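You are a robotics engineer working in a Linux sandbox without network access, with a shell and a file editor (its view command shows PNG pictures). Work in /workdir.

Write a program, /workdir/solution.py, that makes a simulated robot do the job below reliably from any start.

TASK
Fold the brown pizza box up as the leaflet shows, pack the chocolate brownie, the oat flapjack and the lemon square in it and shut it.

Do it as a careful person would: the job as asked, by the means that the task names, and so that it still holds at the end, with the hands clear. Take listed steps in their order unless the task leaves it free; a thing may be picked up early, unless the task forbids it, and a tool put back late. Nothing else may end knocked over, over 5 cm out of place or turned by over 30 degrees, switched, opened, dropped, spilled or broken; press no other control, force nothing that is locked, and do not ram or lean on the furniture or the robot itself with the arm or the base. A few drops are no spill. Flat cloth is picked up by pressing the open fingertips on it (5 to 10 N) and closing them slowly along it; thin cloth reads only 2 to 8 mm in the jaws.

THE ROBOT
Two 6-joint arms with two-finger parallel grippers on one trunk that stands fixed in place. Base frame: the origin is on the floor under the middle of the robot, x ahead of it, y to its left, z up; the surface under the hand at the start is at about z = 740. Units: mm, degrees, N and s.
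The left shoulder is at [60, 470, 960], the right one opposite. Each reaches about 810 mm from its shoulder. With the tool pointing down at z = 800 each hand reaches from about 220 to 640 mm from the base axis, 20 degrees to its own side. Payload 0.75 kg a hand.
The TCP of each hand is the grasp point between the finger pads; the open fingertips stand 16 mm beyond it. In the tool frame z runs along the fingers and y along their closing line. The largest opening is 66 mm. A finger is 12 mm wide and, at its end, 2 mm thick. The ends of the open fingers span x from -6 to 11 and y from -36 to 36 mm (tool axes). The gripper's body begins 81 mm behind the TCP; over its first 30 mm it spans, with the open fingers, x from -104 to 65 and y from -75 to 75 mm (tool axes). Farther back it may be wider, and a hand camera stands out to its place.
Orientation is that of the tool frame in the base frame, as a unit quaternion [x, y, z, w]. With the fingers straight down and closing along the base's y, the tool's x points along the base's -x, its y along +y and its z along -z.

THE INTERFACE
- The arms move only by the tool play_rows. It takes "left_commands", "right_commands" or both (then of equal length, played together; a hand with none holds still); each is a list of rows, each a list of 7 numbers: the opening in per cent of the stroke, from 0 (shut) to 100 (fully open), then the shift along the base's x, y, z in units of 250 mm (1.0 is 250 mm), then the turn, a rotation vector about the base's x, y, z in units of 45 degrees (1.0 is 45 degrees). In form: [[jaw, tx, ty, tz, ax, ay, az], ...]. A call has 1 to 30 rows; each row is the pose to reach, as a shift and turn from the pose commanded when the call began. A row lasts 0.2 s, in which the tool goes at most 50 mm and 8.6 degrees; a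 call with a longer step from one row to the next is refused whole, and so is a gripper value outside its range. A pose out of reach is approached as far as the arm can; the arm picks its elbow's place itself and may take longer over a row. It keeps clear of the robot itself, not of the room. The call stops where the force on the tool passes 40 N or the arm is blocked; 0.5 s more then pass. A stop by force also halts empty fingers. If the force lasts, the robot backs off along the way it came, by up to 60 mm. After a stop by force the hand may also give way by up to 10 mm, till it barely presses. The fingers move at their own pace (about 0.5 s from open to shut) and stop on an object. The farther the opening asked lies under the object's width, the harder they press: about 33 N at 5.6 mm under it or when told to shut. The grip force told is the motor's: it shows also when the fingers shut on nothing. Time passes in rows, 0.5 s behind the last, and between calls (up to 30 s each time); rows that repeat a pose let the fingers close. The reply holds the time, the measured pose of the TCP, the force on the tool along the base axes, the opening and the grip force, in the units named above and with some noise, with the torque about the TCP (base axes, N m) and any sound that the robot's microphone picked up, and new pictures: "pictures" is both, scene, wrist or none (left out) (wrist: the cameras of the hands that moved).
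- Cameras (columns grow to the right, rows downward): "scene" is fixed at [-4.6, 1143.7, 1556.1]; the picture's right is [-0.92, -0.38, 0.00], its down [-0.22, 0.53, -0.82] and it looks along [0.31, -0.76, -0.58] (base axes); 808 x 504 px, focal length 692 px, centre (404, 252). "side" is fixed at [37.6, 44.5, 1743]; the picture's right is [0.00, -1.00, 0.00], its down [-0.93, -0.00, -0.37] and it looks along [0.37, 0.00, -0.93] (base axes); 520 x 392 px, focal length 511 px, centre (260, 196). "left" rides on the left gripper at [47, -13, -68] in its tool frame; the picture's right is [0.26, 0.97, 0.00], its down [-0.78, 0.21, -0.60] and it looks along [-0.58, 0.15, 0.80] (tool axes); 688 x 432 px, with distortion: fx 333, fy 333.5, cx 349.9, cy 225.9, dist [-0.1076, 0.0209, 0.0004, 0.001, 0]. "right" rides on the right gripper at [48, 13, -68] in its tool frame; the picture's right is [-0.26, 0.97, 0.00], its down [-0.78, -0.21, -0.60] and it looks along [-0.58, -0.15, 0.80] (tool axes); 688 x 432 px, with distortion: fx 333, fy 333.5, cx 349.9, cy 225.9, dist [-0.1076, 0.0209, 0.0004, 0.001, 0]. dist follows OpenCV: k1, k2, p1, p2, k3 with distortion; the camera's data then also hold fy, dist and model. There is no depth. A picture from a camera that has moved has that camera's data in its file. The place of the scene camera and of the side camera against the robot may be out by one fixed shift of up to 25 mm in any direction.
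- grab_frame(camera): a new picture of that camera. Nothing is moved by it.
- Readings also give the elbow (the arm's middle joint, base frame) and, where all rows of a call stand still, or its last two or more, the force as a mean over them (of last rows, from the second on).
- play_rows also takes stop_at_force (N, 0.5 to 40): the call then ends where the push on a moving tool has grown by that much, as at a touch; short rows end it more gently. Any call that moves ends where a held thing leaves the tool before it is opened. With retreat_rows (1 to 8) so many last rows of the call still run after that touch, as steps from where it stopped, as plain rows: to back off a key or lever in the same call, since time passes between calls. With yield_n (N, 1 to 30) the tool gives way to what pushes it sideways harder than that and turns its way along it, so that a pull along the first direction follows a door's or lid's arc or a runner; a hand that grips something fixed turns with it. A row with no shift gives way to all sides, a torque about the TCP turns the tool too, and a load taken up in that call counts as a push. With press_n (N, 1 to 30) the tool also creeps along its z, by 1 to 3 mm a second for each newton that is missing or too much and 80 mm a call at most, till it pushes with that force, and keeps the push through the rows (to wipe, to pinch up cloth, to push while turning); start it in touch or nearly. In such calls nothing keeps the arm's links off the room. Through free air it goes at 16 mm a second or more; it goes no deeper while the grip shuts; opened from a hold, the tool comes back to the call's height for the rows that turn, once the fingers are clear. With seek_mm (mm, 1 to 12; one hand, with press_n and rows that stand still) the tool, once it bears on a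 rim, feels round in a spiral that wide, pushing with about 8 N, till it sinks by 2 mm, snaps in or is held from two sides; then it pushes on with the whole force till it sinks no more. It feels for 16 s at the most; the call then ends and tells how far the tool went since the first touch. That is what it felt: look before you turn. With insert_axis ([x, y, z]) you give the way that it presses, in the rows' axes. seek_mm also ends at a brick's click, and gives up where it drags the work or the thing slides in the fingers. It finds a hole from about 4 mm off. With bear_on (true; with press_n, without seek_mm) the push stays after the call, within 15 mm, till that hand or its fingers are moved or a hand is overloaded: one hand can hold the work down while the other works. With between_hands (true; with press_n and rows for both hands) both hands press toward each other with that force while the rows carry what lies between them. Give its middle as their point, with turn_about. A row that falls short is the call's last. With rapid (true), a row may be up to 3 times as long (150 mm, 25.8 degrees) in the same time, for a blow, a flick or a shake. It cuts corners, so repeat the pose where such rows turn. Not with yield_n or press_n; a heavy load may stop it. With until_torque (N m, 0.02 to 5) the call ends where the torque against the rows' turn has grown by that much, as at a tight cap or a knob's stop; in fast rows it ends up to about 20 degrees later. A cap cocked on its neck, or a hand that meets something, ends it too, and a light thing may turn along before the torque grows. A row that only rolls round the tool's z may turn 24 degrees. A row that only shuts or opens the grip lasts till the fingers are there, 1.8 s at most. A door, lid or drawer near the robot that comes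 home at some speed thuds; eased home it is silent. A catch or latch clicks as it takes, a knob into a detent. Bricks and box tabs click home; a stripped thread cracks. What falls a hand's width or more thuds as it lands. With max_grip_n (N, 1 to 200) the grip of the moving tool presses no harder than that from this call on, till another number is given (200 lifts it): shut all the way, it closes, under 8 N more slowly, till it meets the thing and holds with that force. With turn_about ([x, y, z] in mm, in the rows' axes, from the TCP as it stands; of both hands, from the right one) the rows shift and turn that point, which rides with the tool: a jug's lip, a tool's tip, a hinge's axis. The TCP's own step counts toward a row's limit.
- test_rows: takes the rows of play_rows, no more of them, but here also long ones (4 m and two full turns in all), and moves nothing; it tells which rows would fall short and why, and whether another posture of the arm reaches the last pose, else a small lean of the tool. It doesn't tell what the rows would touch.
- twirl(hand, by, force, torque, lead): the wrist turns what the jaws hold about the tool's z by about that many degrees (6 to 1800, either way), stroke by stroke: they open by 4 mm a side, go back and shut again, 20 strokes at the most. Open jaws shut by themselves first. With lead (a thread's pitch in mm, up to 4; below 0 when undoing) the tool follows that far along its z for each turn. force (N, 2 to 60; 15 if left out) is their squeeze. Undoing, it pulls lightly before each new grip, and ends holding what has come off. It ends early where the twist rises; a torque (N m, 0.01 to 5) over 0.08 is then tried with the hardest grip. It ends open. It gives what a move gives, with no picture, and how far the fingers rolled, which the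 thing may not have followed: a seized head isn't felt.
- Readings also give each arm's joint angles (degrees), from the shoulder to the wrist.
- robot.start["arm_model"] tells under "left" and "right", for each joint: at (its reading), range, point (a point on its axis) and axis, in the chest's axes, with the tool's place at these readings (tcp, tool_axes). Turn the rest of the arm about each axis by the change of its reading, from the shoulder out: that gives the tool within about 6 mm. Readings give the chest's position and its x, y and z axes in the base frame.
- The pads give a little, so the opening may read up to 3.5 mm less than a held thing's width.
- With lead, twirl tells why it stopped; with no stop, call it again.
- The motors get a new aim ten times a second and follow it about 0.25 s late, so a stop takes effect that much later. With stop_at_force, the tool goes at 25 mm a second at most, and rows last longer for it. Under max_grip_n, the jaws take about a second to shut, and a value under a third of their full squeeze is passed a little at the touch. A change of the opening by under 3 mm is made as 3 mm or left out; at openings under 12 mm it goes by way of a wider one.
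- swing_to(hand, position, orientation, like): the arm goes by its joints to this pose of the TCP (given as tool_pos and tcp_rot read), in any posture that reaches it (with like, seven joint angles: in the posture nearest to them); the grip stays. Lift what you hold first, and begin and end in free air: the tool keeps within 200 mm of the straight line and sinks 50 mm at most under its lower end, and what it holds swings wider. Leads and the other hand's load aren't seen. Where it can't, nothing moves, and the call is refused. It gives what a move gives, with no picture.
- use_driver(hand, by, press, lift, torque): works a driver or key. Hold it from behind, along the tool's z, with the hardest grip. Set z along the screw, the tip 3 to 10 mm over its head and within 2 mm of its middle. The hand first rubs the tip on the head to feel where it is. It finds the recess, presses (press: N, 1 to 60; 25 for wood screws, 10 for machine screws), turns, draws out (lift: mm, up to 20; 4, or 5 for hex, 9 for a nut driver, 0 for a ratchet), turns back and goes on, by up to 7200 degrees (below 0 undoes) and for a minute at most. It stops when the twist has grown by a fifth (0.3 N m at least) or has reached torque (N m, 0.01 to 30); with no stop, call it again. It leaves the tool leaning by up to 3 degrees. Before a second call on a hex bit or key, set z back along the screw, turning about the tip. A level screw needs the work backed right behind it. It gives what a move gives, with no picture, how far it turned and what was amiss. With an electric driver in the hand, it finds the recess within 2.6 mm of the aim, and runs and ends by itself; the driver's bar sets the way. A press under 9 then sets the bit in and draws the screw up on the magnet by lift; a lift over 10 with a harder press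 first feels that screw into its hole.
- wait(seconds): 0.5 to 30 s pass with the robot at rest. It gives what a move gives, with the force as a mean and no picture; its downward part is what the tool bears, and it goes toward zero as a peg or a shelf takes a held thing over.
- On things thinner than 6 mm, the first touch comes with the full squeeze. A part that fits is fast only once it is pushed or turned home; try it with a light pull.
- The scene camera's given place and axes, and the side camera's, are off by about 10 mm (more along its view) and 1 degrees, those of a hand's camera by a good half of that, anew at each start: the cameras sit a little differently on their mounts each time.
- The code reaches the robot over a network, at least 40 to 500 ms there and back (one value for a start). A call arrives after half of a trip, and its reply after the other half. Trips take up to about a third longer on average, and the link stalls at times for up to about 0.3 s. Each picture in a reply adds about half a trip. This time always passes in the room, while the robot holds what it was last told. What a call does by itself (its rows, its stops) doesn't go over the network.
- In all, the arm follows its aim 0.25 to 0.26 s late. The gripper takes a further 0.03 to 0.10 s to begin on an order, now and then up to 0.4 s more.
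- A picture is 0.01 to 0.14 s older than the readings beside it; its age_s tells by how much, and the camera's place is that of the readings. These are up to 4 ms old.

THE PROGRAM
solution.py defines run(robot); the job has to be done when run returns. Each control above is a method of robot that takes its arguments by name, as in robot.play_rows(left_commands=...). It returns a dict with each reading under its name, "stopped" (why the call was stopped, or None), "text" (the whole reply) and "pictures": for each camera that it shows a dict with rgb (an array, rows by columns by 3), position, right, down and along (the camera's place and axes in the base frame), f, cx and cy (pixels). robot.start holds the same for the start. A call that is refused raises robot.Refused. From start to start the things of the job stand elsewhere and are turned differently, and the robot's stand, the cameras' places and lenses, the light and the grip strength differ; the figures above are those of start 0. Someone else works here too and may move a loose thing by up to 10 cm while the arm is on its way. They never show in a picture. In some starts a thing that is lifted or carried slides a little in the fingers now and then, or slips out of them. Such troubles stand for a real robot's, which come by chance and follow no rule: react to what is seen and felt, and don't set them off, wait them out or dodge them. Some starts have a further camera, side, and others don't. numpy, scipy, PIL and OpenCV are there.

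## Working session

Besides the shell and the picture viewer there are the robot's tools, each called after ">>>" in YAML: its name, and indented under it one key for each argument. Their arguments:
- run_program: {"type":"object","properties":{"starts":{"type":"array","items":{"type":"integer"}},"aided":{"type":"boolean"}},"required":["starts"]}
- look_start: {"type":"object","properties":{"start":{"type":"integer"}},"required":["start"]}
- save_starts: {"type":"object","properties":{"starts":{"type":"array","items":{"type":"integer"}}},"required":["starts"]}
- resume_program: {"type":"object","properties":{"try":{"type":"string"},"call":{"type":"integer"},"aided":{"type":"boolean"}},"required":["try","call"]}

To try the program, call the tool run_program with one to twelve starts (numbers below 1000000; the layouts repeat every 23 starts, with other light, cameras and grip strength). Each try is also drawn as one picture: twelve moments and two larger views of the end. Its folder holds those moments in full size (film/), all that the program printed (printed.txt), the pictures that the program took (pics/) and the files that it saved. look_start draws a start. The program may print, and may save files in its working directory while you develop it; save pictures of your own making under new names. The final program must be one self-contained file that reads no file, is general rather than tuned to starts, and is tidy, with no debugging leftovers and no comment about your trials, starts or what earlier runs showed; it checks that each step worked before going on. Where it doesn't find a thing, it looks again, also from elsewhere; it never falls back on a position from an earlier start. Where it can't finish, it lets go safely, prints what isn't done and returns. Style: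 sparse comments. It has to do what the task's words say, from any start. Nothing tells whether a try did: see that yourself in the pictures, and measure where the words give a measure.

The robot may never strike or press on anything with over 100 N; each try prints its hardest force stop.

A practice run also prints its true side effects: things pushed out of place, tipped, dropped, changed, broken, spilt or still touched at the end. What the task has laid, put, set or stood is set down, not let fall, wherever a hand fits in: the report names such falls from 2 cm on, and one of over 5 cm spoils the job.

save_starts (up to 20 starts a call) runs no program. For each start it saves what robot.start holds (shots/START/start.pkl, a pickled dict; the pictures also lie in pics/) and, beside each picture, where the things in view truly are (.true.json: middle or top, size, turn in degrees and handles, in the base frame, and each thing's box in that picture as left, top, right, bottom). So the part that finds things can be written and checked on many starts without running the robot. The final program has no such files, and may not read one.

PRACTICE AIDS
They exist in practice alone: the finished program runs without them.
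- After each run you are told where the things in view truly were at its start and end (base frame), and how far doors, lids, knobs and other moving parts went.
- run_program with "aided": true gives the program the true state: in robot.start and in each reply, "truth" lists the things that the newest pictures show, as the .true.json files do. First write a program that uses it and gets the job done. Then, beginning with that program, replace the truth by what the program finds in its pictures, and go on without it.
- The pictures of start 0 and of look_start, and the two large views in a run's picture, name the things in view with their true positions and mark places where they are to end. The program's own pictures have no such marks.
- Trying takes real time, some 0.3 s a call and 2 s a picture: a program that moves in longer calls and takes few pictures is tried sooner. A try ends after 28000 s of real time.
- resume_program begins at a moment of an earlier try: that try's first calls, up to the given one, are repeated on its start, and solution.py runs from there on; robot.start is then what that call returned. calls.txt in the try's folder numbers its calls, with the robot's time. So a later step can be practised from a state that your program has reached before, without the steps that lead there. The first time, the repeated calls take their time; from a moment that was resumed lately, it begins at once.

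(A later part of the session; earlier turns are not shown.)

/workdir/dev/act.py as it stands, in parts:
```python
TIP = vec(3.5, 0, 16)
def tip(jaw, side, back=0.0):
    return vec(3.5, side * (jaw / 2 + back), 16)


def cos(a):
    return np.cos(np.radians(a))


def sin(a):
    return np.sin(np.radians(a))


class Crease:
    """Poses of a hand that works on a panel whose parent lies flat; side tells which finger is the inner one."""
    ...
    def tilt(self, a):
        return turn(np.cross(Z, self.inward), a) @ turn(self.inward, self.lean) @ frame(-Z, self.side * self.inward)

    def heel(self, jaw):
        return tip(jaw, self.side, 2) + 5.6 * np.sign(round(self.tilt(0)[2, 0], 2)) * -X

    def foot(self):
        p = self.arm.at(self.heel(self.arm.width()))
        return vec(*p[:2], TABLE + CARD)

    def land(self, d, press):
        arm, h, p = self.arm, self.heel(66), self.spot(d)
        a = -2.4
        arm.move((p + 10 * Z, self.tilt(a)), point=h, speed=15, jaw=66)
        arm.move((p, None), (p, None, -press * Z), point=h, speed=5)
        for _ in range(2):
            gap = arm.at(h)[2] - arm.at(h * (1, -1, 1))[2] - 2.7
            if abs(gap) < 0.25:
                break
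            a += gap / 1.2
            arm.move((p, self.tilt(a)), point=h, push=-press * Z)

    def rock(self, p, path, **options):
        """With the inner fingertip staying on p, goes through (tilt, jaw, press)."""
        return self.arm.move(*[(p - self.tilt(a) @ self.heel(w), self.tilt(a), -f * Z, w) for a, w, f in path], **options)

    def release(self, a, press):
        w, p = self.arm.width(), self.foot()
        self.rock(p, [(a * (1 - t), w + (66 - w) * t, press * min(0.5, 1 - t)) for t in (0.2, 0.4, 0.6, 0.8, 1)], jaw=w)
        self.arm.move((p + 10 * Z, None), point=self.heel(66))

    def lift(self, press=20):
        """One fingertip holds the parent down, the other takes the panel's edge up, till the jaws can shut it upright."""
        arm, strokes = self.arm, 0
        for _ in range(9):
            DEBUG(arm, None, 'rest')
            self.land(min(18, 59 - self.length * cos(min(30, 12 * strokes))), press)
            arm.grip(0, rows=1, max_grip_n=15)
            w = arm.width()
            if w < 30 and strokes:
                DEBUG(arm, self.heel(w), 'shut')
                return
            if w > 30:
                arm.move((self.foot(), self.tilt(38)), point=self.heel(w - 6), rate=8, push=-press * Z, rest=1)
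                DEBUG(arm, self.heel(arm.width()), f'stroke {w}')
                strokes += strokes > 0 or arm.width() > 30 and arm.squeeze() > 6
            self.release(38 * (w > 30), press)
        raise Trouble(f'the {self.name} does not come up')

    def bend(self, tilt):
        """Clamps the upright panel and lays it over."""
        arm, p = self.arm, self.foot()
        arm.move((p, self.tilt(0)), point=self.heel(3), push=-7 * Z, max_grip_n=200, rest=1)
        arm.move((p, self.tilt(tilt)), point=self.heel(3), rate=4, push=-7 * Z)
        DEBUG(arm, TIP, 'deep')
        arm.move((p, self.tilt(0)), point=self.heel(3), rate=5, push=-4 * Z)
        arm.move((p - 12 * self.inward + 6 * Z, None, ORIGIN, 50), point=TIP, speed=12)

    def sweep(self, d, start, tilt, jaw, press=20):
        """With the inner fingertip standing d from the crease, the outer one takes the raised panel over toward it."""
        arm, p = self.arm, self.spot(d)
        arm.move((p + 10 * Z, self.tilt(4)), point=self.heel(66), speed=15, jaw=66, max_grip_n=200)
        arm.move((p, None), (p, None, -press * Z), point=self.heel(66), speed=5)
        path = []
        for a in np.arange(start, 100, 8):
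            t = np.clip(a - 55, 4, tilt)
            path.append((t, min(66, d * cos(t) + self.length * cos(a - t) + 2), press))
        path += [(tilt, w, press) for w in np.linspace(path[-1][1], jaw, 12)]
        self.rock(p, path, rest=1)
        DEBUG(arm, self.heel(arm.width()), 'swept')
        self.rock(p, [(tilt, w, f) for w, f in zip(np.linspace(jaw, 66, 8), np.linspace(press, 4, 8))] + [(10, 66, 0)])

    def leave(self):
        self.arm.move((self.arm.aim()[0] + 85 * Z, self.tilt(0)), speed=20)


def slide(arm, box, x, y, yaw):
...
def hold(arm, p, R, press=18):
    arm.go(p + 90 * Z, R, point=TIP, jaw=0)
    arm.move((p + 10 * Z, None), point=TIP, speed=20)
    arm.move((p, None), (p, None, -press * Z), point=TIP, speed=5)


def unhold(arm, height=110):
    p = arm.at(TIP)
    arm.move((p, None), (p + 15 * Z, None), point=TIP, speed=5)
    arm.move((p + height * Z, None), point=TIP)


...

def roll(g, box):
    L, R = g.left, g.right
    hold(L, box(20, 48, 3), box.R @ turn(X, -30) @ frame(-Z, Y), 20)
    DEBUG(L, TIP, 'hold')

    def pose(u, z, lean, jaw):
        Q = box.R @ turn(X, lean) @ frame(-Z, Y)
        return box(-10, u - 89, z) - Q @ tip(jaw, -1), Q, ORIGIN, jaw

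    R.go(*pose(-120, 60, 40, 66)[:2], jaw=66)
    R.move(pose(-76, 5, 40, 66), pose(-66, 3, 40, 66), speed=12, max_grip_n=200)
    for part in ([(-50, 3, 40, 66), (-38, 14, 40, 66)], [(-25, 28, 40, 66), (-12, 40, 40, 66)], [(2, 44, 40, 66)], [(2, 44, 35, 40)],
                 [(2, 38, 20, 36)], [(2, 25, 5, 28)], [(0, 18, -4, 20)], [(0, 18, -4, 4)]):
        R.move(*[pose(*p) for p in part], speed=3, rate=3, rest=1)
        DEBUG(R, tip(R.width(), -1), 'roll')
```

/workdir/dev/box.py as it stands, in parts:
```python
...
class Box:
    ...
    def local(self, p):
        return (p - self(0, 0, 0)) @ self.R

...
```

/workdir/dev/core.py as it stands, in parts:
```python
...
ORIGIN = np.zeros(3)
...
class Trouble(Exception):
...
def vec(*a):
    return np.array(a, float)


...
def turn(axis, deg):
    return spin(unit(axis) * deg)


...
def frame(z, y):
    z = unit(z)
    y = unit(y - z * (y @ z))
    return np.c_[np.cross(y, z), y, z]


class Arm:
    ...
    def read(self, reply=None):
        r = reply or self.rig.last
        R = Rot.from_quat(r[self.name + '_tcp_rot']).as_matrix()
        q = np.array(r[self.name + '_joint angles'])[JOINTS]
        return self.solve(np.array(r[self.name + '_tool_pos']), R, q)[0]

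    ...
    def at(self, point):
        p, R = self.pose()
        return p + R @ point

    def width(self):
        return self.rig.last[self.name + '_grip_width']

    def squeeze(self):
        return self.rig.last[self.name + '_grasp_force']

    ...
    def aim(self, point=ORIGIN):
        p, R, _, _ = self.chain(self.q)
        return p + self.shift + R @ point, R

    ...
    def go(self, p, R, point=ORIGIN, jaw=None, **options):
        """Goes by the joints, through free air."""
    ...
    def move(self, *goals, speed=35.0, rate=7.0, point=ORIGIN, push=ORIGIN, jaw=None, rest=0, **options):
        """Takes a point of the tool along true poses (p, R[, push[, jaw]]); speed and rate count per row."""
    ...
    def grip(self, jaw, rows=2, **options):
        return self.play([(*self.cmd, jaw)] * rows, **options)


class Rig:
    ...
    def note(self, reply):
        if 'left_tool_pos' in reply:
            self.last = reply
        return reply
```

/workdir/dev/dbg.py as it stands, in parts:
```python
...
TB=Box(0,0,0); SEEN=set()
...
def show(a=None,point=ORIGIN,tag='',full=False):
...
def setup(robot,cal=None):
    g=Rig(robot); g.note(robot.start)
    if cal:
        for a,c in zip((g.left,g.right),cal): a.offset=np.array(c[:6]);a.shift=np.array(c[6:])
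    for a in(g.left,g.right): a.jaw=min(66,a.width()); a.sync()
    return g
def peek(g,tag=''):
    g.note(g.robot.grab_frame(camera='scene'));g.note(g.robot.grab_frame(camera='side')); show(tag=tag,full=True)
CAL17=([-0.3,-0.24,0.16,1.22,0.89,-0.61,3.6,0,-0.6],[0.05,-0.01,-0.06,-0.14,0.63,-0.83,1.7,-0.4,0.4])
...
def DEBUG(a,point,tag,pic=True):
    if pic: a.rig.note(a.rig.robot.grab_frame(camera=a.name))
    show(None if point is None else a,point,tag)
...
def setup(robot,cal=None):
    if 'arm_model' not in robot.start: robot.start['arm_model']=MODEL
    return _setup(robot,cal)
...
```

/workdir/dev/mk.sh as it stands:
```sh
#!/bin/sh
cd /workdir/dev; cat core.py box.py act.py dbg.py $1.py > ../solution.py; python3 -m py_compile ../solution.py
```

```bash
cd /workdir; python3 - <<'EOF'
s=open('dev/act.py').read()
s=s.replace("def land(self, d, press):","def land(self, d, press, step=2.7):").replace("[2] - 2.7","[2] - step")
s=s.replace("        a = -2.4\n","        a = -step / 1.15\n")
s=s.replace("            arm.move((p, self.tilt(a)), point=h, push=-press * Z)\n","            arm.move((p, self.tilt(a)), point=h, push=-press * Z)\n        self.level = a\n")
open('dev/act.py','w').write(s)
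EOF
cat > dev/e16.py <<'EOF'
@guard
def run(robot):
    g=setup(robot,CAL17); L,R=g.left,g.right; peek(g)
    c=Crease(L,TB,'top',(0,),54); press=18
    for step in(2.7,3.5):
      for grip in(5,9,14):
        for rate in(1.5,6):
          out=[]
          for k in range(3):
            L.rig.note(robot.grab_frame(camera='left'))
            c.land(6,press,step); z0=L.at(c.heel(66)*(1,-1,1))[2]-740
            F=-press*Z
            L.grip(0,rows=1,max_grip_n=grip); w=L.width(); f0=L.squeeze(); z1=L.at(c.heel(w)*(1,-1,1))[2]-740
            L.move((c.foot(),c.tilt(15)),point=c.heel(w),rate=rate,push=F,pictures='wrist')
            out.append(f"{c.level:.1f} z{z0:.1f},{z1:.1f} {w:.0f}/{f0:.0f}>{L.width():.0f}/{L.squeeze():.0f} a{TB.angle['top']+TB.angle['inner']:.0f}")
            c.release(15,press)
          print(step,grip,rate,' | '.join(out))
    show(full=True)
EOF
dev/mk.sh e16
```

```text
(no output)
```

>>> resume_program:
  try: "020_start17"
  call: 171
  aided: true

```text
start 17: the program ran to its end; ended at 866 s after 261 calls; force stops 0; side effects: none; picture: runs/023_start17/film.png
truly, at the start (base frame, mm): brown pizza box middle [465.0, 60.0, 741.0], turned -6.0 degrees; chocolate brownie middle [407.0, -283.0, 758.0], turned -52.0 degrees; brown pizza box inside top [465.0, 62.0, 743.0], turned -6.0 degrees; oat flapjack middle [476.0, -241.0, 757.0], turned -62.0 degrees; lemon square middle [544.0, -199.0, 757.0], turned -55.0 degrees; brown pizza box left side middle [357.0, 70.0, 741.0], turned to 0.0 degrees (shut 90.0, open 0.0); white serving board middle [476.0, -241.0, 744.0], turned -58.0 degrees; brown pizza box inner wall middle [449.0, -107.0, 741.0], turned to 0.0 degrees (shut 90.0, open 0.0); brown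 pizza box left back ear middle [368.0, 183.0, 741.0], turned to 0.0 degrees (shut 90.0, open 0.0); brown pizza box wall top middle [451.0, -80.0, 741.0], turned to -0.0 degrees (shut 90.0, open 0.0); brown pizza box left front ear middle [346.0, -44.0, 741.0], turned to -0.0 degrees (shut 90.0, open 0.0); brown pizza box front wall middle [454.0, -53.0, 741.0], turned to -0.0 degrees (shut 90.0, open 0.0); brown pizza box back wall middle [476.0, 173.0, 741.0], turned to -0.0 degrees (shut 90.0, open 0.0); brown pizza box left lid wing middle [389.0, 293.0, 741.0], turned to 0.0 degrees (shut 90.0, open 0.0); brown pizza box right front ear middle [561.0, -65.0, 741.0], turned to -0.0 degrees (shut 90.0, open 0.0); brown pizza box lid middle [486.0, 280.0, 741.0], turned to 0.0 degrees (shut 90.0, open 0.0)
truly, at the end (base frame, mm): brown pizza box middle [414.0, 233.0, 742.0], turned -21.0 degrees; chocolate brownie middle [407.0, -283.0, 758.0], turned -52.0 degrees; brown pizza box inside top [414.0, 235.0, 743.0], turned -21.0 degrees; oat flapjack middle [476.0, -241.0, 757.0], turned -62.0 degrees; lemon square middle [544.0, -199.0, 757.0], turned -55.0 degrees; brown pizza box inner wall middle [353.0, 77.0, 742.0], turned to 0.3 degrees (shut 90.0, open 0.0); brown pizza box wall top middle [362.0, 102.0, 742.0], turned to 0.2 degrees (shut 90.0, open 0.0); brown pizza box front wall middle [372.0, 128.0, 742.0], turned to -0.0 degrees (shut 90.0, open 0.0); brown pizza box right front ear middle [442.0, 120.0, 774.0], turned to 71.8 degrees (shut 90.0, open 0.0); brown pizza box left front ear middle [317.0, 171.0, 774.0], turned to 75.0 degrees (shut 90.0, open 0.0); brown pizza box right side middle [501.0, 199.0, 764.0], turned to 67.2 degrees (shut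 90.0, open 0.0); brown pizza box left side middle [327.0, 267.0, 764.0], turned to 67.8 degrees (shut 90.0, open 0.0); brown pizza box right back ear middle [512.0, 294.0, 774.0], turned to 74.8 degrees (shut 90.0, open 0.0); brown pizza box left back ear middle [384.0, 344.0, 774.0], turned to 76.3 degrees (shut 90.0, open 0.0); brown pizza box back wall middle [455.0, 338.0, 742.0], turned to 0.0 degrees (shut 90.0, open 0.0); white serving board middle [476.0, -241.0, 744.0], turned -58.0 degrees
truly, parts that move: brown pizza box left side turns from 90 (shut) to 0 (open) degrees: 0 at the start, 0 to 68 on the way, 67.8 at the end; brown pizza box inner wall turns from 90 (shut) to 0 (open) degrees: 0 at the start, -0.3 to 11.5 on the way, 0.3 at the end; brown pizza box left back ear turns from 90 (shut) to 0 (open) degrees: 0 at the start, 0 to 77.1 on the way, 76.3 at the end; brown pizza box wall top turns from 90 (shut) to 0 (open) degrees: -0 at the start, -0.2 to 12.2 on the way, 0.2 at the end; brown pizza box left front ear turns from 90 (shut) to 0 (open) degrees: -0 at the start, -0 to 75.9 on the way, 75 at the end; brown pizza box front wall turns from 90 (shut) to 0 (open) degrees: -0 at the start, -0.1 to 0.3 on the way, -0 at the end; brown pizza box back wall turns from 90 (shut) to 0 (open) degrees: -0 at the start, -0 to -0 on the way, 0 at the end; brown pizza box left lid wing turns from 90 (shut) to 0 (open) degrees: 0 at the start, 0 to 0 on the way, 0 at the end
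4  box 416,229,-22 LS=68 RS=68 LFE=76 RFE=72 LBE=77 RBE=76
top 24 0 0 1
2.7 5 1.5 -2.3 z0.2,0.2 64/3>36/0 a2 | -2.3 z0.5,0.3 64/6>40/0 a0 | -2.3 z0.3,0.2 64/6>24/1 a0
2.7 5 6 -2.3 z0.4,0.3 64/6>49/0 a0 | -2.3 z0.4,0.3 63/6>42/0 a0 | -2.3 z0.2,0.3 60/6>59/4 a21
2.7 9 1.5 -2.3 z0.3,0.2 64/6>42/1 a0 | -2.3 z0.3,0.3 64/7>31/0 a2 | -2.3 z0.3,0.2 62/6>59/5 a23
2.7 9 6 -2.3 z0.1,0.2 63/7>44/0 a0 | -2.3 z0.3,0.4 62/7>61/8 a22 | -2.3 z0.3,0.4 62/6>60/5 a21
2.7 14 1.5 -2.3 z0.2,0.6 60/12>50/11 a18 | -2.3 z0.1,0.1 60/12>31/0 a0 | -2.3 z0.4,0.3 61/12>39/0 a1
2.7 14 6 -2.3 z0.3,0.4 59/12>50/8 a19 | -2.0 z0.3,0.4 63/12>46/0 a0 | -2.1 z0.3,0.2 61/11>43/0 a0
3.5 5 1.5 -3.0 z0.1,0.2 58/6>41/0 a1 | -3.0 z0.1,0.4 60/3>55/6 a20 | -3.0 z0.2,0.2 56/3>54/5 a20
3.5 5 6 -2.8 z0.1,0.2 59/3>41/0 a0 | -3.0 z0.3,0.4 54/5>42/0 a0 | -3.3 z0.3,0.1 58/5>31/0 a0
3.5 9 1.5 -3.0 z0.3,0.2 58/6>56/7 a20 | -3.0 z0.1,0.4 58/5>56/7 a20 | -3.0 z0.2,0.3 54/10>54/6 a20
3.5 9 6 -3.0 z0.1,0.2 56/6>42/0 a1 | -3.0 z0.0,0.4 56/6>54/7 a20 | -3.0 z0.0,0.1 57/7>55/8 a21
3.5 14 1.5 -3.0 z0.1,0.2 54/12>44/12 a18 | -3.0 z0.5,0.2 54/13>50/12 a19 | -3.0 z0.4,0.2 52/12>49/12 a19
3.5 14 6 -3.0 z0.2,0.5 56/12>48/9 a18 | -3.0 z0.2,0.2 56/13>34/0 a0 | -3.0 z0.3,0.2 55/12>44/0 a0
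261  box 414,233,-21 LS=68 RS=67 LFE=75 RFE=72 LBE=76 RBE=75
```

```bash
cd /workdir; cat > dev/e16.py <<'EOF'
@guard
def run(robot):
    g=setup(robot,CAL17); L,R=g.left,g.right; peek(g)
    c=Crease(L,TB,'top',(0,),54); press=19
    for step in(2.9,3.3):
      for grip in(9,12):
        for shift in(4,7):
          out=[]
          for k in range(4):
            L.rig.note(robot.grab_frame(camera='left'))
            c.land(7,press,step)
            F=-press*Z
            L.move((L.aim()[0]+shift*c.inward,None),push=F,jaw=0,max_grip_n=grip,rest=2); w=L.width(); f0=L.squeeze(); y0=TB.local(c.foot())[1]
            L.move((c.foot()+c.inward,c.tilt(15)),point=c.heel(w),rate=1.8,push=F,pictures='wrist')
            out.append(f"{w:.0f}/{f0:.0f}>{L.width():.0f}/{L.squeeze():.0f} d{y0+135:.0f},{TB.local(c.foot())[1]+135:.0f} a{TB.angle['top']+TB.angle['inner']:.0f}")
            c.release(15,press)
          print(step,grip,shift,' | '.join(out))
    show(full=True)
EOF
dev/mk.sh e16
```

```text
(no output)
```

>>> resume_program:
  try: "020_start17"
  call: 171
  aided: true

```text
start 17: the program ran to its end; ended at 693 s after 240 calls; force stops 0; side effects: none; picture: runs/024_start17/film.png
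truly, at the start (base frame, mm): brown pizza box middle [465.0, 60.0, 741.0], turned -6.0 degrees; chocolate brownie middle [407.0, -283.0, 758.0], turned -52.0 degrees; brown pizza box inside top [465.0, 62.0, 743.0], turned -6.0 degrees; oat flapjack middle [476.0, -241.0, 757.0], turned -62.0 degrees; lemon square middle [544.0, -199.0, 757.0], turned -55.0 degrees; brown pizza box left side middle [357.0, 70.0, 741.0], turned to 0.0 degrees (shut 90.0, open 0.0); white serving board middle [476.0, -241.0, 744.0], turned -58.0 degrees; brown pizza box inner wall middle [449.0, -107.0, 741.0], turned to 0.0 degrees (shut 90.0, open 0.0); brown pizza box left back ear middle [368.0, 183.0, 741.0], turned to 0.0 degrees (shut 90.0, open 0.0); brown pizza box wall top middle [451.0, -80.0, 741.0], turned to -0.0 degrees (shut 90.0, open 0.0); brown pizza box left front ear middle [346.0, -44.0, 741.0], turned to -0.0 degrees (shut 90.0, open 0.0); brown pizza box front wall middle [454.0, -53.0, 741.0], turned to -0.0 degrees (shut 90.0, open 0.0); brown pizza box back wall middle [476.0, 173.0, 741.0], turned to -0.0 degrees (shut 90.0, open 0.0); brown pizza box left lid wing middle [389.0, 293.0, 741.0], turned to 0.0 degrees (shut 90.0, open 0.0); brown pizza box right front ear middle [561.0, -65.0, 741.0], turned to -0.0 degrees (shut 90.0, open 0.0); brown pizza box lid middle [486.0, 280.0, 741.0], turned to 0.0 degrees (shut 90.0, open 0.0)
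truly, at the end (base frame, mm): brown pizza box middle [424.0, 277.0, 742.0], turned -25.0 degrees; chocolate brownie middle [407.0, -283.0, 758.0], turned -52.0 degrees; brown pizza box inside top [425.0, 279.0, 743.0], turned -25.0 degrees; oat flapjack middle [476.0, -241.0, 757.0], turned -62.0 degrees; lemon square middle [544.0, -199.0, 757.0], turned -55.0 degrees; brown pizza box inner wall middle [353.0, 126.0, 742.0], turned to -0.1 degrees (shut 90.0, open 0.0); brown pizza box wall top middle [365.0, 150.0, 742.0], turned to 0.2 degrees (shut 90.0, open 0.0); brown pizza box front wall middle [376.0, 175.0, 742.0], turned to -0.0 degrees (shut 90.0, open 0.0); brown pizza box right front ear middle [445.0, 163.0, 774.0], turned to 72.2 degrees (shut 90.0, open 0.0); brown pizza box left front ear middle [324.0, 222.0, 774.0], turned to 75.6 degrees (shut 90.0, open 0.0); brown pizza box right side middle [509.0, 238.0, 764.0], turned to 67.4 degrees (shut 90.0, open 0.0); brown pizza box left side middle [340.0, 317.0, 764.0], turned to 67.9 degrees (shut 90.0, open 0.0); brown pizza box left back ear middle [401.0, 390.0, 774.0], turned to 76.8 degrees (shut 90.0, open 0.0); brown pizza box right back ear middle [526.0, 332.0, 774.0], turned to 75.3 degrees (shut 90.0, open 0.0); brown pizza box back wall middle [472.0, 380.0, 741.0], turned to 0.0 degrees (shut 90.0, open 0.0); white serving board middle [476.0, -241.0, 744.0], turned -58.0 degrees
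truly, parts that move: brown pizza box left side turns from 90 (shut) to 0 (open) degrees: 0 at the start, 0 to 68 on the way, 67.9 at the end; brown pizza box inner wall turns from 90 (shut) to 0 (open) degrees: 0 at the start, -0.1 to 10.9 on the way, -0.1 at the end; brown pizza box left back ear turns from 90 (shut) to 0 (open) degrees: 0 at the start, 0 to 77.1 on the way, 76.8 at the end; brown pizza box wall top turns from 90 (shut) to 0 (open) degrees: -0 at the start, -0 to 11.4 on the way, 0.2 at the end; brown pizza box left front ear turns from 90 (shut) to 0 (open) degrees: -0 at the start, -0 to 75.9 on the way, 75.6 at the end; brown pizza box front wall turns from 90 (shut) to 0 (open) degrees: -0 at the start, -0 to 0.3 on the way, -0 at the end; brown pizza box back wall turns from 90 (shut) to 0 (open) degrees: -0 at the start, -0 to -0 on the way, 0 at the end; brown pizza box left lid wing turns from 90 (shut) to 0 (open) degrees: 0 at the start, 0 to 0 on the way, 0 at the end
4  box 416,229,-22 LS=68 RS=68 LFE=76 RFE=72 LBE=77 RBE=76
top 24 0 0 1
2.9 9 4 61/10>60/6 d7,7 a22 | 61/6>60/6 d7,7 a22 | 60/8>59/9 d6,6 a21 | 61/7>60/8 d7,7 a22
2.9 9 7 60/9>59/6 d6,6 a21 | 60/5>59/7 d5,5 a21 | 60/7>59/8 d6,6 a21 | 61/9>60/6 d7,7 a22
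2.9 12 4 63/10>62/10 d9,9 a22 | 61/10>60/10 d7,7 a22 | 63/10>61/10 d8,8 a22 | 59/10>58/10 d5,5 a21
2.9 12 7 60/10>56/7 d5,3 a21 | 59/10>54/5 d5,1 a20 | 59/10>58/10 d5,5 a22 | 62/10>61/10 d7,7 a22
3.3 9 4 56/9>55/7 d2,2 a20 | 57/6>56/7 d3,3 a21 | 56/6>55/7 d2,2 a20 | 58/9>57/7 d4,4 a20
3.3 9 7 59/7>57/9 d5,4 a21 | 57/10>56/7 d2,3 a20 | 60/9>59/6 d6,6 a21 | 58/8>57/6 d3,5 a21
3.3 12 4 57/10>50/6 d3,-3 a19 | 57/10>55/6 d3,2 a20 | 56/10>55/10 d2,2 a20 | 59/10>54/5 d4,0 a20
3.3 12 7 58/10>47/0 d4,-2 a0 | 56/9>55/10 d2,2 a20 | 56/9>55/9 d1,2 a20 | 60/10>55/5 d7,2 a20
240  box 424,277,-25 LS=68 RS=67 LFE=76 RFE=72 LBE=77 RBE=75
```

```bash
cd /workdir; python3 - <<'EOF'
s=open('dev/act.py').read()
s=s.replace("def land(self, d, press, step=2.7):","def land(self, d, press, step=3.0):").replace("        self.level = a\n","")
a=s.index('    def lift('); b=s.index('    def bend(')
s=s[:a]+'''    def lift(self, enough=9, press=19):
        """One fingertip holds the parent down, the other takes the panel's edge up, till the jaws can shut it upright."""
        arm, strokes, down = self.arm, 0, -press * Z
        for _ in range(9):
            DEBUG(arm, None, 'rest')
            self.land(min(18, 60.5 - self.length * cos(min(30, 14 * strokes))), press)
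            grip = 10.5 if strokes < 2 or enough < 9 else 16
            arm.move((arm.aim()[0] + 4.5 * self.inward, None), push=down, jaw=0, max_grip_n=grip, rest=2)
            if strokes:
                arm.grip(0, rows=1)
            w, p = arm.width(), self.foot() + self.inward
            if w < 30 and strokes:
                DEBUG(arm, self.heel(w), 'shut')
                return
            if w > 30:
                slow = [] if strokes else [(p - self.tilt(a) @ self.heel(w), self.tilt(a)) for a in np.arange(-1, 12, 1.8)]
                arm.move(*slow, (p - self.tilt(40) @ self.heel(w - 5), self.tilt(40)), rate=3.5, push=down)
                DEBUG(arm, self.heel(arm.width()), f'stroke {w}')
                strokes += strokes > 0 or arm.width() > 30 and arm.squeeze() > 3
            self.release(40 * (w > 30), press)
            if strokes == enough:
                return
        raise Trouble(f'the {self.name} does not come up')

'''+s[b:]
s=s[:s.index('def roll(')]+'''def roll(g, box):
    L, R = g.left, g.right
    hold(L, box(20, 48, 3), box.R @ turn(X, -30) @ frame(-Z, Y), 20)
    DEBUG(L, TIP, 'hold')

    def pose(u, z, lean, jaw):
        Q = box.R @ turn(X, lean) @ frame(-Z, Y)
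        return box(-10, u - 89, z) - Q @ tip(jaw, 1), Q, ORIGIN, jaw

    R.go(*pose(-150, 70, 40, 0)[:2], jaw=0)
    R.move(pose(-112, 8, 40, 0), speed=12, max_grip_n=200)
    for part in ([(-85, 8, 40, 0), (-68, 28, 40, 0)], [(-45, 55, 40, 15), (-15, 70, 40, 35)], [(5, 74, 40, 50), (28, 68, 35, 50)], [(38, 56, 25, 43)],
                 [(39, 44, 15, 41)], [(32, 30, 5, 33)], [(20, 20, -3, 21)], [(6, 18, -3, 5)]):
        R.move(*[pose(*p) for p in part], speed=3, rate=3, rest=1)
        DEBUG(R, tip(R.width(), 1), 'roll')
'''
open('dev/act.py','w').write(s)
EOF
cat > dev/e17.py <<'EOF'
@guard
def run(robot):
    g=setup(robot,CAL17); L,R=g.left,g.right; peek(g)
    c=Crease(L,TB,'top',(0,),54); c.lift(3); c.leave(); peek(g)
    slide(L,TB,370,130,0); peek(g)
    roll(g,TB); peek(g)
EOF
dev/mk.sh e17
```

```text
(no output)
```

>>> resume_program:
  try: "020_start17"
  call: 171
  aided: true

```text
start 17: the program ran to its end; ended at 417 s after 61 calls; force stops 0; side effects: bake box is still touched; bake box inner is still touched; bake box right back ear is still touched; picture: runs/025_start17/film.png
truly, at the start (base frame, mm): brown pizza box middle [465.0, 60.0, 741.0], turned -6.0 degrees; chocolate brownie middle [407.0, -283.0, 758.0], turned -52.0 degrees; brown pizza box inside top [465.0, 62.0, 743.0], turned -6.0 degrees; oat flapjack middle [476.0, -241.0, 757.0], turned -62.0 degrees; lemon square middle [544.0, -199.0, 757.0], turned -55.0 degrees; brown pizza box left side middle [357.0, 70.0, 741.0], turned to 0.0 degrees (shut 90.0, open 0.0); white serving board middle [476.0, -241.0, 744.0], turned -58.0 degrees; brown pizza box inner wall middle [449.0, -107.0, 741.0], turned to 0.0 degrees (shut 90.0, open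 0.0); brown pizza box left back ear middle [368.0, 183.0, 741.0], turned to 0.0 degrees (shut 90.0, open 0.0); brown pizza box wall top middle [451.0, -80.0, 741.0], turned to -0.0 degrees (shut 90.0, open 0.0); brown pizza box left front ear middle [346.0, -44.0, 741.0], turned to -0.0 degrees (shut 90.0, open 0.0); brown pizza box front wall middle [454.0, -53.0, 741.0], turned to -0.0 degrees (shut 90.0, open 0.0); brown pizza box back wall middle [476.0, 173.0, 741.0], turned to -0.0 degrees (shut 90.0, open 0.0); brown pizza box left lid wing middle [389.0, 293.0, 741.0], turned to 0.0 degrees (shut 90.0, open 0.0); brown pizza box right front ear middle [561.0, -65.0, 741.0], turned to -0.0 degrees (shut 90.0, open 0.0); brown pizza box lid middle [486.0, 280.0, 741.0], turned to 0.0 degrees (shut 90.0, open 0.0)
truly, at the end (base frame, mm): brown pizza box middle [381.0, 133.0, 741.0], turned 1.0 degrees; chocolate brownie middle [407.0, -283.0, 758.0], turned -52.0 degrees; brown pizza box inside top [381.0, 135.0, 743.0], turned 1.0 degrees; oat flapjack middle [476.0, -241.0, 757.0], turned -62.0 degrees; lemon square middle [544.0, -199.0, 757.0], turned -55.0 degrees; brown pizza box inner wall middle [382.0, 81.0, 798.0], turned to 12.3 degrees (shut 90.0, open 0.0); brown pizza box wall top middle [382.0, 56.0, 790.0], turned to 53.0 degrees (shut 90.0, open 0.0); brown pizza box front wall middle [383.0, 48.0, 765.0], turned to 100.0 degrees (shut 90.0, open 0.0); brown pizza box back wall middle [378.0, 246.0, 741.0], turned to 0.0 degrees (shut 90.0, open 0.0); brown pizza box right back ear middle [447.0, 229.0, 773.0], turned to 72.1 degrees (shut 90.0, open 0.0); brown pizza box left front ear middle [311.0, 66.0, 771.0], turned to 133.0 degrees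 (shut 90.0, open 0.0); brown pizza box right front ear middle [455.0, 70.0, 771.0], turned to 135.4 degrees (shut 90.0, open 0.0); brown pizza box left back ear middle [313.0, 224.0, 772.0], turned to 76.9 degrees (shut 90.0, open 0.0); brown pizza box right side middle [473.0, 135.0, 764.0], turned to 69.7 degrees (shut 90.0, open 0.0); brown pizza box left side middle [289.0, 131.0, 765.0], turned to 72.8 degrees (shut 90.0, open 0.0); brown pizza box lid middle [376.0, 354.0, 742.0], turned to -0.0 degrees (shut 90.0, open 0.0)
truly, parts that move: brown pizza box left side turns from 90 (shut) to 0 (open) degrees: 0 at the start, 0 to 89.8 on the way, 72.8 at the end; brown pizza box inner wall turns from 90 (shut) to 0 (open) degrees: 0 at the start, -1.3 to 14.6 on the way, 12.3 at the end; brown pizza box left back ear turns from 90 (shut) to 0 (open) degrees: 0 at the start, 0 to 77.1 on the way, 76.9 at the end; brown pizza box wall top turns from 90 (shut) to 0 (open) degrees: -0 at the start, -0 to 63.2 on the way, 53 at the end; brown pizza box left front ear turns from 90 (shut) to 0 (open) degrees: -0 at the start, -0 to 133 on the way, 133 at the end; brown pizza box front wall turns from 90 (shut) to 0 (open) degrees: -0 at the start, -0.1 to 100.1 on the way, 100 at the end; brown pizza box back wall turns from 90 (shut) to 0 (open) degrees: -0 at the start, -0 to -0 on the way, 0 at the end; brown pizza box left lid wing turns from 90 (shut) to 0 (open) degrees: 0 at the start, 0 to 0.1 on the way, 0.1 at the end
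4  box 416,229,-22 LS=68 RS=68 LFE=76 RFE=72 LBE=77 RBE=76
top 24 0 0 1
6 rest
11 stroke 60.4 l[   0 -139    3] F[ 9 -7 18] w49/10 box 415,228,-22 WT=30 IW=15
14 rest box 415,230,-22 WT=9 IW=-1
20 stroke 61.4 l[  -2 -138    3] F[ 5 -6 18] w49/6 box 416,232,-22 WT=39 IW=13
23 rest box 416,233,-23 WT=14 IW=-1
30 stroke 64.0 l[  -1 -133    3] F[ 6 -5 19] w50/6 box 417,236,-23 WT=49 IW=12
35  box 417,239,-23 LS=68 RS=68 WT=23 IW=1 LFE=76 RFE=72 LBE=77 RBE=76
43  box 376,132,1 LS=68 RS=67 WT=22 LFE=76 RFE=72 LBE=77 RBE=75
47 hold l[17 49  3] F[ 0  1 27] w0/8 box 378,131,1 RBE=73
51 roll r[  -5 -168   25] F[ 1 -5 -3] w0/26 box 380,133,1 WT=44 IW=8
53 roll r[  -3 -110   68] F[-6 -9  4] w35/0 FW=45 WT=63 IW=10
55 roll r[ -4 -64  69] F[ -5 -10   5] w50/0 FW=85 WT=56 IW=8 LFE=106 RFE=107
57 roll r[ -4 -51  63] F[ -7 -10   8] w43/1 LS=73 FW=97 WT=54 LFE=123 RFE=127
59 roll r[ -5 -48  61] F[-10 -18  16] w42/0 box 381,133,1 RS=69 FW=100 WT=52 IW=11 LFE=131 RFE=134 RBE=72
61 roll r[ -5 -48  60] F[ -8 -14  21] w32/0 IW=12 LFE=133 RFE=135
TROUBLE the right hand cannot reach [376.  54. 777.]
```

```bash
cd /workdir; python3 - <<'EOF'
s=open('dev/act.py').read()
s=s.replace("""        self.rock(p, path, rest=1)
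        DEBUG(arm, self.heel(arm.width()), 'swept')
""","""        for k in range(0, len(path), 4):
            self.rock(p, path[k:k + 4], rest=1)
            DEBUG(arm, self.heel(arm.width()), 'swept')
""")
open('dev/act.py','w').write(s)
EOF
cat > dev/e18.py <<'EOF'
@guard
def run(robot):
    g=setup(robot,CAL17); L,R=g.left,g.right; peek(g)
    for n in('left side','right side'):
        c=Crease(L,TB,n,(0,40,-40),48); c.sweep(42,68,38,10); c.leave(); peek(g)
EOF
dev/mk.sh e18
```

```text
(no output)
```

>>> resume_program:
  try: "018_start17"
  call: 115
  aided: true

```text
start 17: the program ran to its end; ended at 230 s after 14 calls; force stops 1, the hardest at 40 N; side effects: bake box left side is still touched; picture: runs/026_start17/film.png
truly, at the start (base frame, mm): brown pizza box middle [465.0, 60.0, 741.0], turned -6.0 degrees; chocolate brownie middle [407.0, -283.0, 758.0], turned -52.0 degrees; brown pizza box inside top [465.0, 62.0, 743.0], turned -6.0 degrees; oat flapjack middle [476.0, -241.0, 757.0], turned -62.0 degrees; lemon square middle [544.0, -199.0, 757.0], turned -55.0 degrees; brown pizza box left side middle [357.0, 70.0, 741.0], turned to 0.0 degrees (shut 90.0, open 0.0); white serving board middle [476.0, -241.0, 744.0], turned -58.0 degrees; brown pizza box inner wall middle [449.0, -107.0, 741.0], turned to 0.0 degrees (shut 90.0, open 0.0); brown pizza box left back ear middle [368.0, 183.0, 741.0], turned to 0.0 degrees (shut 90.0, open 0.0); brown pizza box wall top middle [451.0, -80.0, 741.0], turned to -0.0 degrees (shut 90.0, open 0.0); brown pizza box left front ear middle [346.0, -44.0, 741.0], turned to -0.0 degrees (shut 90.0, open 0.0); brown pizza box front wall middle [454.0, -53.0, 741.0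], turned to -0.0 degrees (shut 90.0, open 0.0); brown pizza box back wall middle [476.0, 173.0, 741.0], turned to -0.0 degrees (shut 90.0, open 0.0); brown pizza box left lid wing middle [389.0, 293.0, 741.0], turned to 0.0 degrees (shut 90.0, open 0.0); brown pizza box right front ear middle [561.0, -65.0, 741.0], turned to -0.0 degrees (shut 90.0, open 0.0); brown pizza box lid middle [486.0, 280.0, 741.0], turned to 0.0 degrees (shut 90.0, open 0.0)
truly, at the end (base frame, mm): brown pizza box middle [384.0, 139.0, 741.0], turned 1.0 degrees; chocolate brownie middle [407.0, -283.0, 758.0], turned -52.0 degrees; brown pizza box inside top [384.0, 141.0, 743.0], turned 1.0 degrees; oat flapjack middle [476.0, -241.0, 757.0], turned -62.0 degrees; lemon square middle [544.0, -199.0, 757.0], turned -55.0 degrees; brown pizza box left side middle [319.0, 138.0, 757.0], turned to 140.1 degrees (shut 90.0, open 0.0); brown pizza box left back ear middle [314.0, 250.0, 760.0], turned to -9.6 degrees (shut 90.0, open 0.0); brown pizza box back wall middle [382.0, 253.0, 742.0], turned to 0.1 degrees (shut 90.0, open 0.0); brown pizza box right side middle [478.0, 141.0, 764.0], turned to 66.8 degrees (shut 90.0, open 0.0); brown pizza box left front ear middle [317.0, 24.0, 761.0], turned to -9.5 degrees (shut 90.0, open 0.0); brown pizza box right back ear middle [475.0, 254.0, 764.0], turned to 0.3 degrees (shut 90.0, open 0.0); brown pizza box front wall middle [386.0, 26.0, 742.0], turned to 0.1 degrees (shut 90.0, open 0.0); brown pizza box lid middle [380.0, 361.0, 742.0], turned to -0.1 degrees (shut 90.0, open 0.0); brown pizza box left lid wing middle [282.0, 362.0, 742.0], turned to 0.1 degrees (shut 90.0, open 0.0); brown pizza box wall top middle [386.0, -1.0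, 742.0], turned to 0.0 degrees (shut 90.0, open 0.0); brown pizza box right front ear middle [479.0, 26.0, 764.0], turned to 0.3 degrees (shut 90.0, open 0.0)
truly, parts that move: brown pizza box left side turns from 90 (shut) to 0 (open) degrees: 0 at the start, 0 to 140.1 on the way, 140.1 at the end; brown pizza box inner wall turns from 90 (shut) to 0 (open) degrees: 0 at the start, 0 to 0 on the way, 0 at the end; brown pizza box left back ear turns from 90 (shut) to 0 (open) degrees: 0 at the start, -9.7 to 0 on the way, -9.6 at the end; brown pizza box wall top turns from 90 (shut) to 0 (open) degrees: -0 at the start, -0 to -0 on the way, 0 at the end; brown pizza box left front ear turns from 90 (shut) to 0 (open) degrees: -0 at the start, -9.5 to -0 on the way, -9.5 at the end; brown pizza box front wall turns from 90 (shut) to 0 (open) degrees: -0 at the start, -0 to 0.1 on the way, 0.1 at the end; brown pizza box back wall turns from 90 (shut) to 0 (open) degrees: -0 at the start, -0 to 0.1 on the way, 0.1 at the end; brown pizza box left lid wing turns from 90 (shut) to 0 (open) degrees: 0 at the start, 0 to 0.1 on the way, 0.1 at the end
4  box 379,140,1 LS=68 RS=67
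left side 20 40 0 -1
9 swept l[-39  39   3] F[-8  7 26] w64/0 LS=88
11 swept l[-44  39   3] F[-8  4 26] w46/0 box 379,141,1 LS=106
13 swept l[-47  40   3] F[-14   9  28] w27/0 LS=128
TROUBLE the left hand was stopped: stopped in row 5 (left hand): the force on the tool passed its limit at 40 N (the readings are from after the stop); the commanded pose is now the measured one
```

```bash
cd /workdir; python3 - <<'EOF'
s=open('dev/act.py').read()
s=s.replace("""        for k in range(0, len(path), 4):
            self.rock(p, path[k:k + 4], rest=1)
            DEBUG(arm, self.heel(arm.width()), 'swept')
""","""        self.rock(p, path, rest=1)
        DEBUG(arm, self.heel(arm.width()), 'swept')
""")
s=s[:s.index('def roll(')]+'''def front_pose(box, u, z, lean, jaw, x=-35, side=0):
    Q = box.R @ turn(X, lean) @ turn(Y, -side) @ frame(-Z, Y)
    return box(x, u - 89, z) - Q @ tip(jaw, 1), Q, ORIGIN, jaw


def play_front(R, box, parts, **kw):
    for part in parts:
        R.move(*[front_pose(box, *p, **kw) for p in part], speed=4, rate=3, rest=1)
        DEBUG(R, tip(R.width(), 1), 'roll')


def crease_roll(g, box):
    L, R = g.left, g.right
    hold(L, box(15, -97, 3), box.R @ turn(X, -42) @ frame(-Z, Y), 20)
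    DEBUG(L, TIP, 'hold')
    R.go(*front_pose(box, -150, 70, 44, 0)[:2], jaw=0)
    R.move(front_pose(box, -112, 4, 44, 0), speed=12, max_grip_n=200)
    arc = [(-48 - 40 * cos(a), 6 + 40 * sin(a), 44, 0) for a in range(15, 146, 13)]
    play_front(R, box, [[(-92, 4, 44, 0)] + arc[:4], arc[4:8], arc[8:], arc[-2:2:-1] + [(-100, 40, 44, 0)]])
    unhold(L, 90)


def front_up(g, box):
    L, R = g.left, g.right
    hold(L, box(20, 48, 3), box.R @ turn(X, -30) @ frame(-Z, Y), 20)
    DEBUG(L, TIP, 'hold')
    arc = [(-2 - 38 * cos(a), 38 * sin(a), 50, 0) for a in range(20, 81, 15)]
    R.move(front_pose(box, -80, 8, 50, 0), speed=12)
    play_front(R, box, [[(-62, 3, 50, 0), (-50, 3, 50, 0)] + arc[:2], arc[2:], arc[-2::-1] + [(-70, 20, 50, 0), (-90, 70, 50, 0)]])
'''
open('dev/act.py','w').write(s)
EOF
cat > dev/e18.py <<'EOF'
@guard
def run(robot):
    g=setup(robot,CAL17); L,R=g.left,g.right; peek(g)
    slide(L,TB,370,110,0); peek(g)
    crease_roll(g,TB); peek(g)
    front_up(g,TB); peek(g)
EOF
dev/mk.sh e18
```

```text
(no output)
```

>>> resume_program:
  try: "025_start17"
  call: 214
  aided: true

```text
start 17: the program ran to its end; ended at 459 s after 44 calls; force stops 0; side effects: bake box is still touched; picture: runs/027_start17/film.png
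truly, at the start (base frame, mm): brown pizza box middle [465.0, 60.0, 741.0], turned -6.0 degrees; chocolate brownie middle [407.0, -283.0, 758.0], turned -52.0 degrees; brown pizza box inside top [465.0, 62.0, 743.0], turned -6.0 degrees; oat flapjack middle [476.0, -241.0, 757.0], turned -62.0 degrees; lemon square middle [544.0, -199.0, 757.0], turned -55.0 degrees; brown pizza box left side middle [357.0, 70.0, 741.0], turned to 0.0 degrees (shut 90.0, open 0.0); white serving board middle [476.0, -241.0, 744.0], turned -58.0 degrees; brown pizza box inner wall middle [449.0, -107.0, 741.0], turned to 0.0 degrees (shut 90.0, open 0.0); brown pizza box left back ear middle [368.0, 183.0, 741.0], turned to 0.0 degrees (shut 90.0, open 0.0); brown pizza box wall top middle [451.0, -80.0, 741.0], turned to -0.0 degrees (shut 90.0, open 0.0); brown pizza box left front ear middle [346.0, -44.0, 741.0], turned to -0.0 degrees (shut 90.0, open 0.0); brown pizza box front wall middle [454.0, -53.0, 741.0], turned to -0.0 degrees (shut 90.0, open 0.0); brown pizza box back wall middle [476.0, 173.0, 741.0], turned to -0.0 degrees (shut 90.0, open 0.0); brown pizza box left lid wing middle [389.0, 293.0, 741.0], turned to 0.0 degrees (shut 90.0, open 0.0); brown pizza box right front ear middle [561.0, -65.0, 741.0], turned to -0.0 degrees (shut 90.0, open 0.0); brown pizza box lid middle [486.0, 280.0, 741.0], turned to 0.0 degrees (shut 90.0, open 0.0)
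truly, at the end (base frame, mm): brown pizza box middle [380.0, 114.0, 741.0], turned 1.0 degrees; chocolate brownie middle [407.0, -283.0, 758.0], turned -52.0 degrees; brown pizza box inside top [380.0, 115.0, 743.0], turned 1.0 degrees; oat flapjack middle [476.0, -241.0, 757.0], turned -62.0 degrees; lemon square middle [544.0, -199.0, 757.0], turned -55.0 degrees; brown pizza box back wall middle [378.0, 227.0, 742.0], turned to 0.0 degrees (shut 90.0, open 0.0); brown pizza box right back ear middle [448.0, 208.0, 774.0], turned to 73.8 degrees (shut 90.0, open 0.0); brown pizza box inner wall middle [382.0, -15.0, 794.0], turned to 1.3 degrees (shut 90.0, open 0.0); brown pizza box wall top middle [382.0, -18.0, 767.0], turned to 66.9 degrees (shut 90.0, open 0.0); brown pizza box left back ear middle [310.0, 204.0, 774.0], turned to 76.9 degrees (shut 90.0, open 0.0); brown pizza box right side middle [473.0, 115.0, 764.0], turned to 67.2 degrees (shut 90.0, open 0.0); brown pizza box front wall middle [382.0, 3.0, 753.0], turned to 27.8 degrees (shut 90.0, open 0.0); brown pizza box left front ear middle [315.0, 20.0, 774.0], turned to 76.3 degrees (shut 90.0, open 0.0); brown pizza box left side middle [287.0, 112.0, 764.0], turned to 68.1 degrees (shut 90.0, open 0.0); brown pizza box right front ear middle [449.0, 20.0, 774.0], turned to 73.2 degrees (shut 90.0, open 0.0); brown pizza box lid middle [377.0, 335.0, 742.0], turned to -0.0 degrees (shut 90.0, open 0.0)
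truly, parts that move: brown pizza box left side turns from 90 (shut) to 0 (open) degrees: 0 at the start, 0 to 89.9 on the way, 68.1 at the end; brown pizza box inner wall turns from 90 (shut) to 0 (open) degrees: 0 at the start, -1.3 to 14.6 on the way, 1.3 at the end; brown pizza box left back ear turns from 90 (shut) to 0 (open) degrees: 0 at the start, 0 to 77.1 on the way, 76.9 at the end; brown pizza box wall top turns from 90 (shut) to 0 (open) degrees: -0 at the start, -0 to 132.1 on the way, 66.9 at the end; brown pizza box left front ear turns from 90 (shut) to 0 (open) degrees: -0 at the start, -0 to 84.4 on the way, 76.3 at the end; brown pizza box front wall turns from 90 (shut) to 0 (open) degrees: -0 at the start, -0.1 to 58.8 on the way, 27.8 at the end; brown pizza box back wall turns from 90 (shut) to 0 (open) degrees: -0 at the start, -0.3 to -0 on the way, 0 at the end; brown pizza box left lid wing turns from 90 (shut) to 0 (open) degrees: 0 at the start, 0 to 0.1 on the way, 0.1 at the end
4  box 376,132,1 LS=68 RS=67 WT=22 LFE=76 RFE=72 LBE=77 RBE=75
12  box 373,113,1 LS=68 RS=67 WT=22 LFE=76 RFE=72 LBE=77 RBE=75
16 hold l[ 16 -96   4] F[-2  2 27] w0/26 box 373,112,1
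20 roll r[ -35 -165   33] F[ 0 -3 -7] w0/25 FW=2 WT=46 IW=9
22 roll r[ -30 -131   42] F[-5 -9  4] w0/25 FW=1 WT=92 IW=11
24 roll r[ -30 -107   29] F[-4 -6  6] w0/25 FW=0 WT=132 IW=10 LFE=84 RFE=84
26 roll r[ -36 -190   37] F[ 6  5 -6] w0/25 WT=68 IW=2 LFE=76 RFE=73
30  box 373,112,1 LS=68 RS=67 WT=68 IW=2 LFE=76 RFE=73 LBE=77 RBE=75
34 hold l[17 52  3] F[-4  2 28] w0/26 box 377,110,1 RBE=74
37 roll r[ -26 -136   10] F[-1 -7 -8] w0/24 box 377,110,0 FW=14
39 roll r[ -25 -113   33] F[-3 -9  3] w0/24 box 380,114,1 FW=59 WT=67 RFE=76
42 roll r[ -36 -180   67] F[ 5  6 -7] w0/25 FW=28 RFE=73
44  box 380,114,1 LS=68 RS=67 FW=28 WT=67 IW=1 LFE=76 RFE=73 LBE=77 RBE=74
```

```bash
cd /workdir; python3 - <<'EOF'
s=open('dev/act.py').read()
s=s.replace("""def front_pose(box, u, z, lean, jaw, x=-35, side=0):
    Q = box.R @ turn(X, lean) @ turn(Y, -side) @ frame(-Z, Y)
    return box(x, u - 89, z) - Q @ tip(jaw, 1), Q, ORIGIN, jaw""","""def front_pose(box, u, z, lean, jaw, push=0, press=0, x=-35, side=0):
    Q = box.R @ turn(X, lean) @ turn(Y, -side) @ frame(-Z, Y)
    return box(x, u - 89, z) - Q @ tip(jaw, 1), Q, box.R @ vec(0, push, -press), jaw""")
s+='''

def roll(g, box):
    L, R = g.left, g.right
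    R.move(front_pose(box, -60, 66, 50, 30), speed=12, max_grip_n=200)
    play_front(R, box, [[(-35, 70, 50, 50, 2, 0), (-12, 63, 50, 62, 3, 2)], [(2, 50, 40, 50, 3, 5), (3, 49, 40, 43, 4, 6)], [(16, 50, 30, 40, 5, 7)],
                        [(27, 35, 15, 35, 5, 7)], [(26, 20, 3, 28, 4, 5)], [(16, 16, -3, 17, 4, 3)], [(7, 16, -3, 4, 4, 0)]], x=-10, side=8)
'''
open('dev/act.py','w').write(s)
EOF
cat > dev/e18.py <<'EOF'
@guard
def run(robot):
    g=setup(robot,CAL17); L,R=g.left,g.right; peek(g)
    hold(L, TB(20, 48, 3), TB.R @ turn(X, -30) @ frame(-Z, Y), 20)
    roll(g,TB); peek(g)
EOF
dev/mk.sh e18
```

```text
(no output)
```

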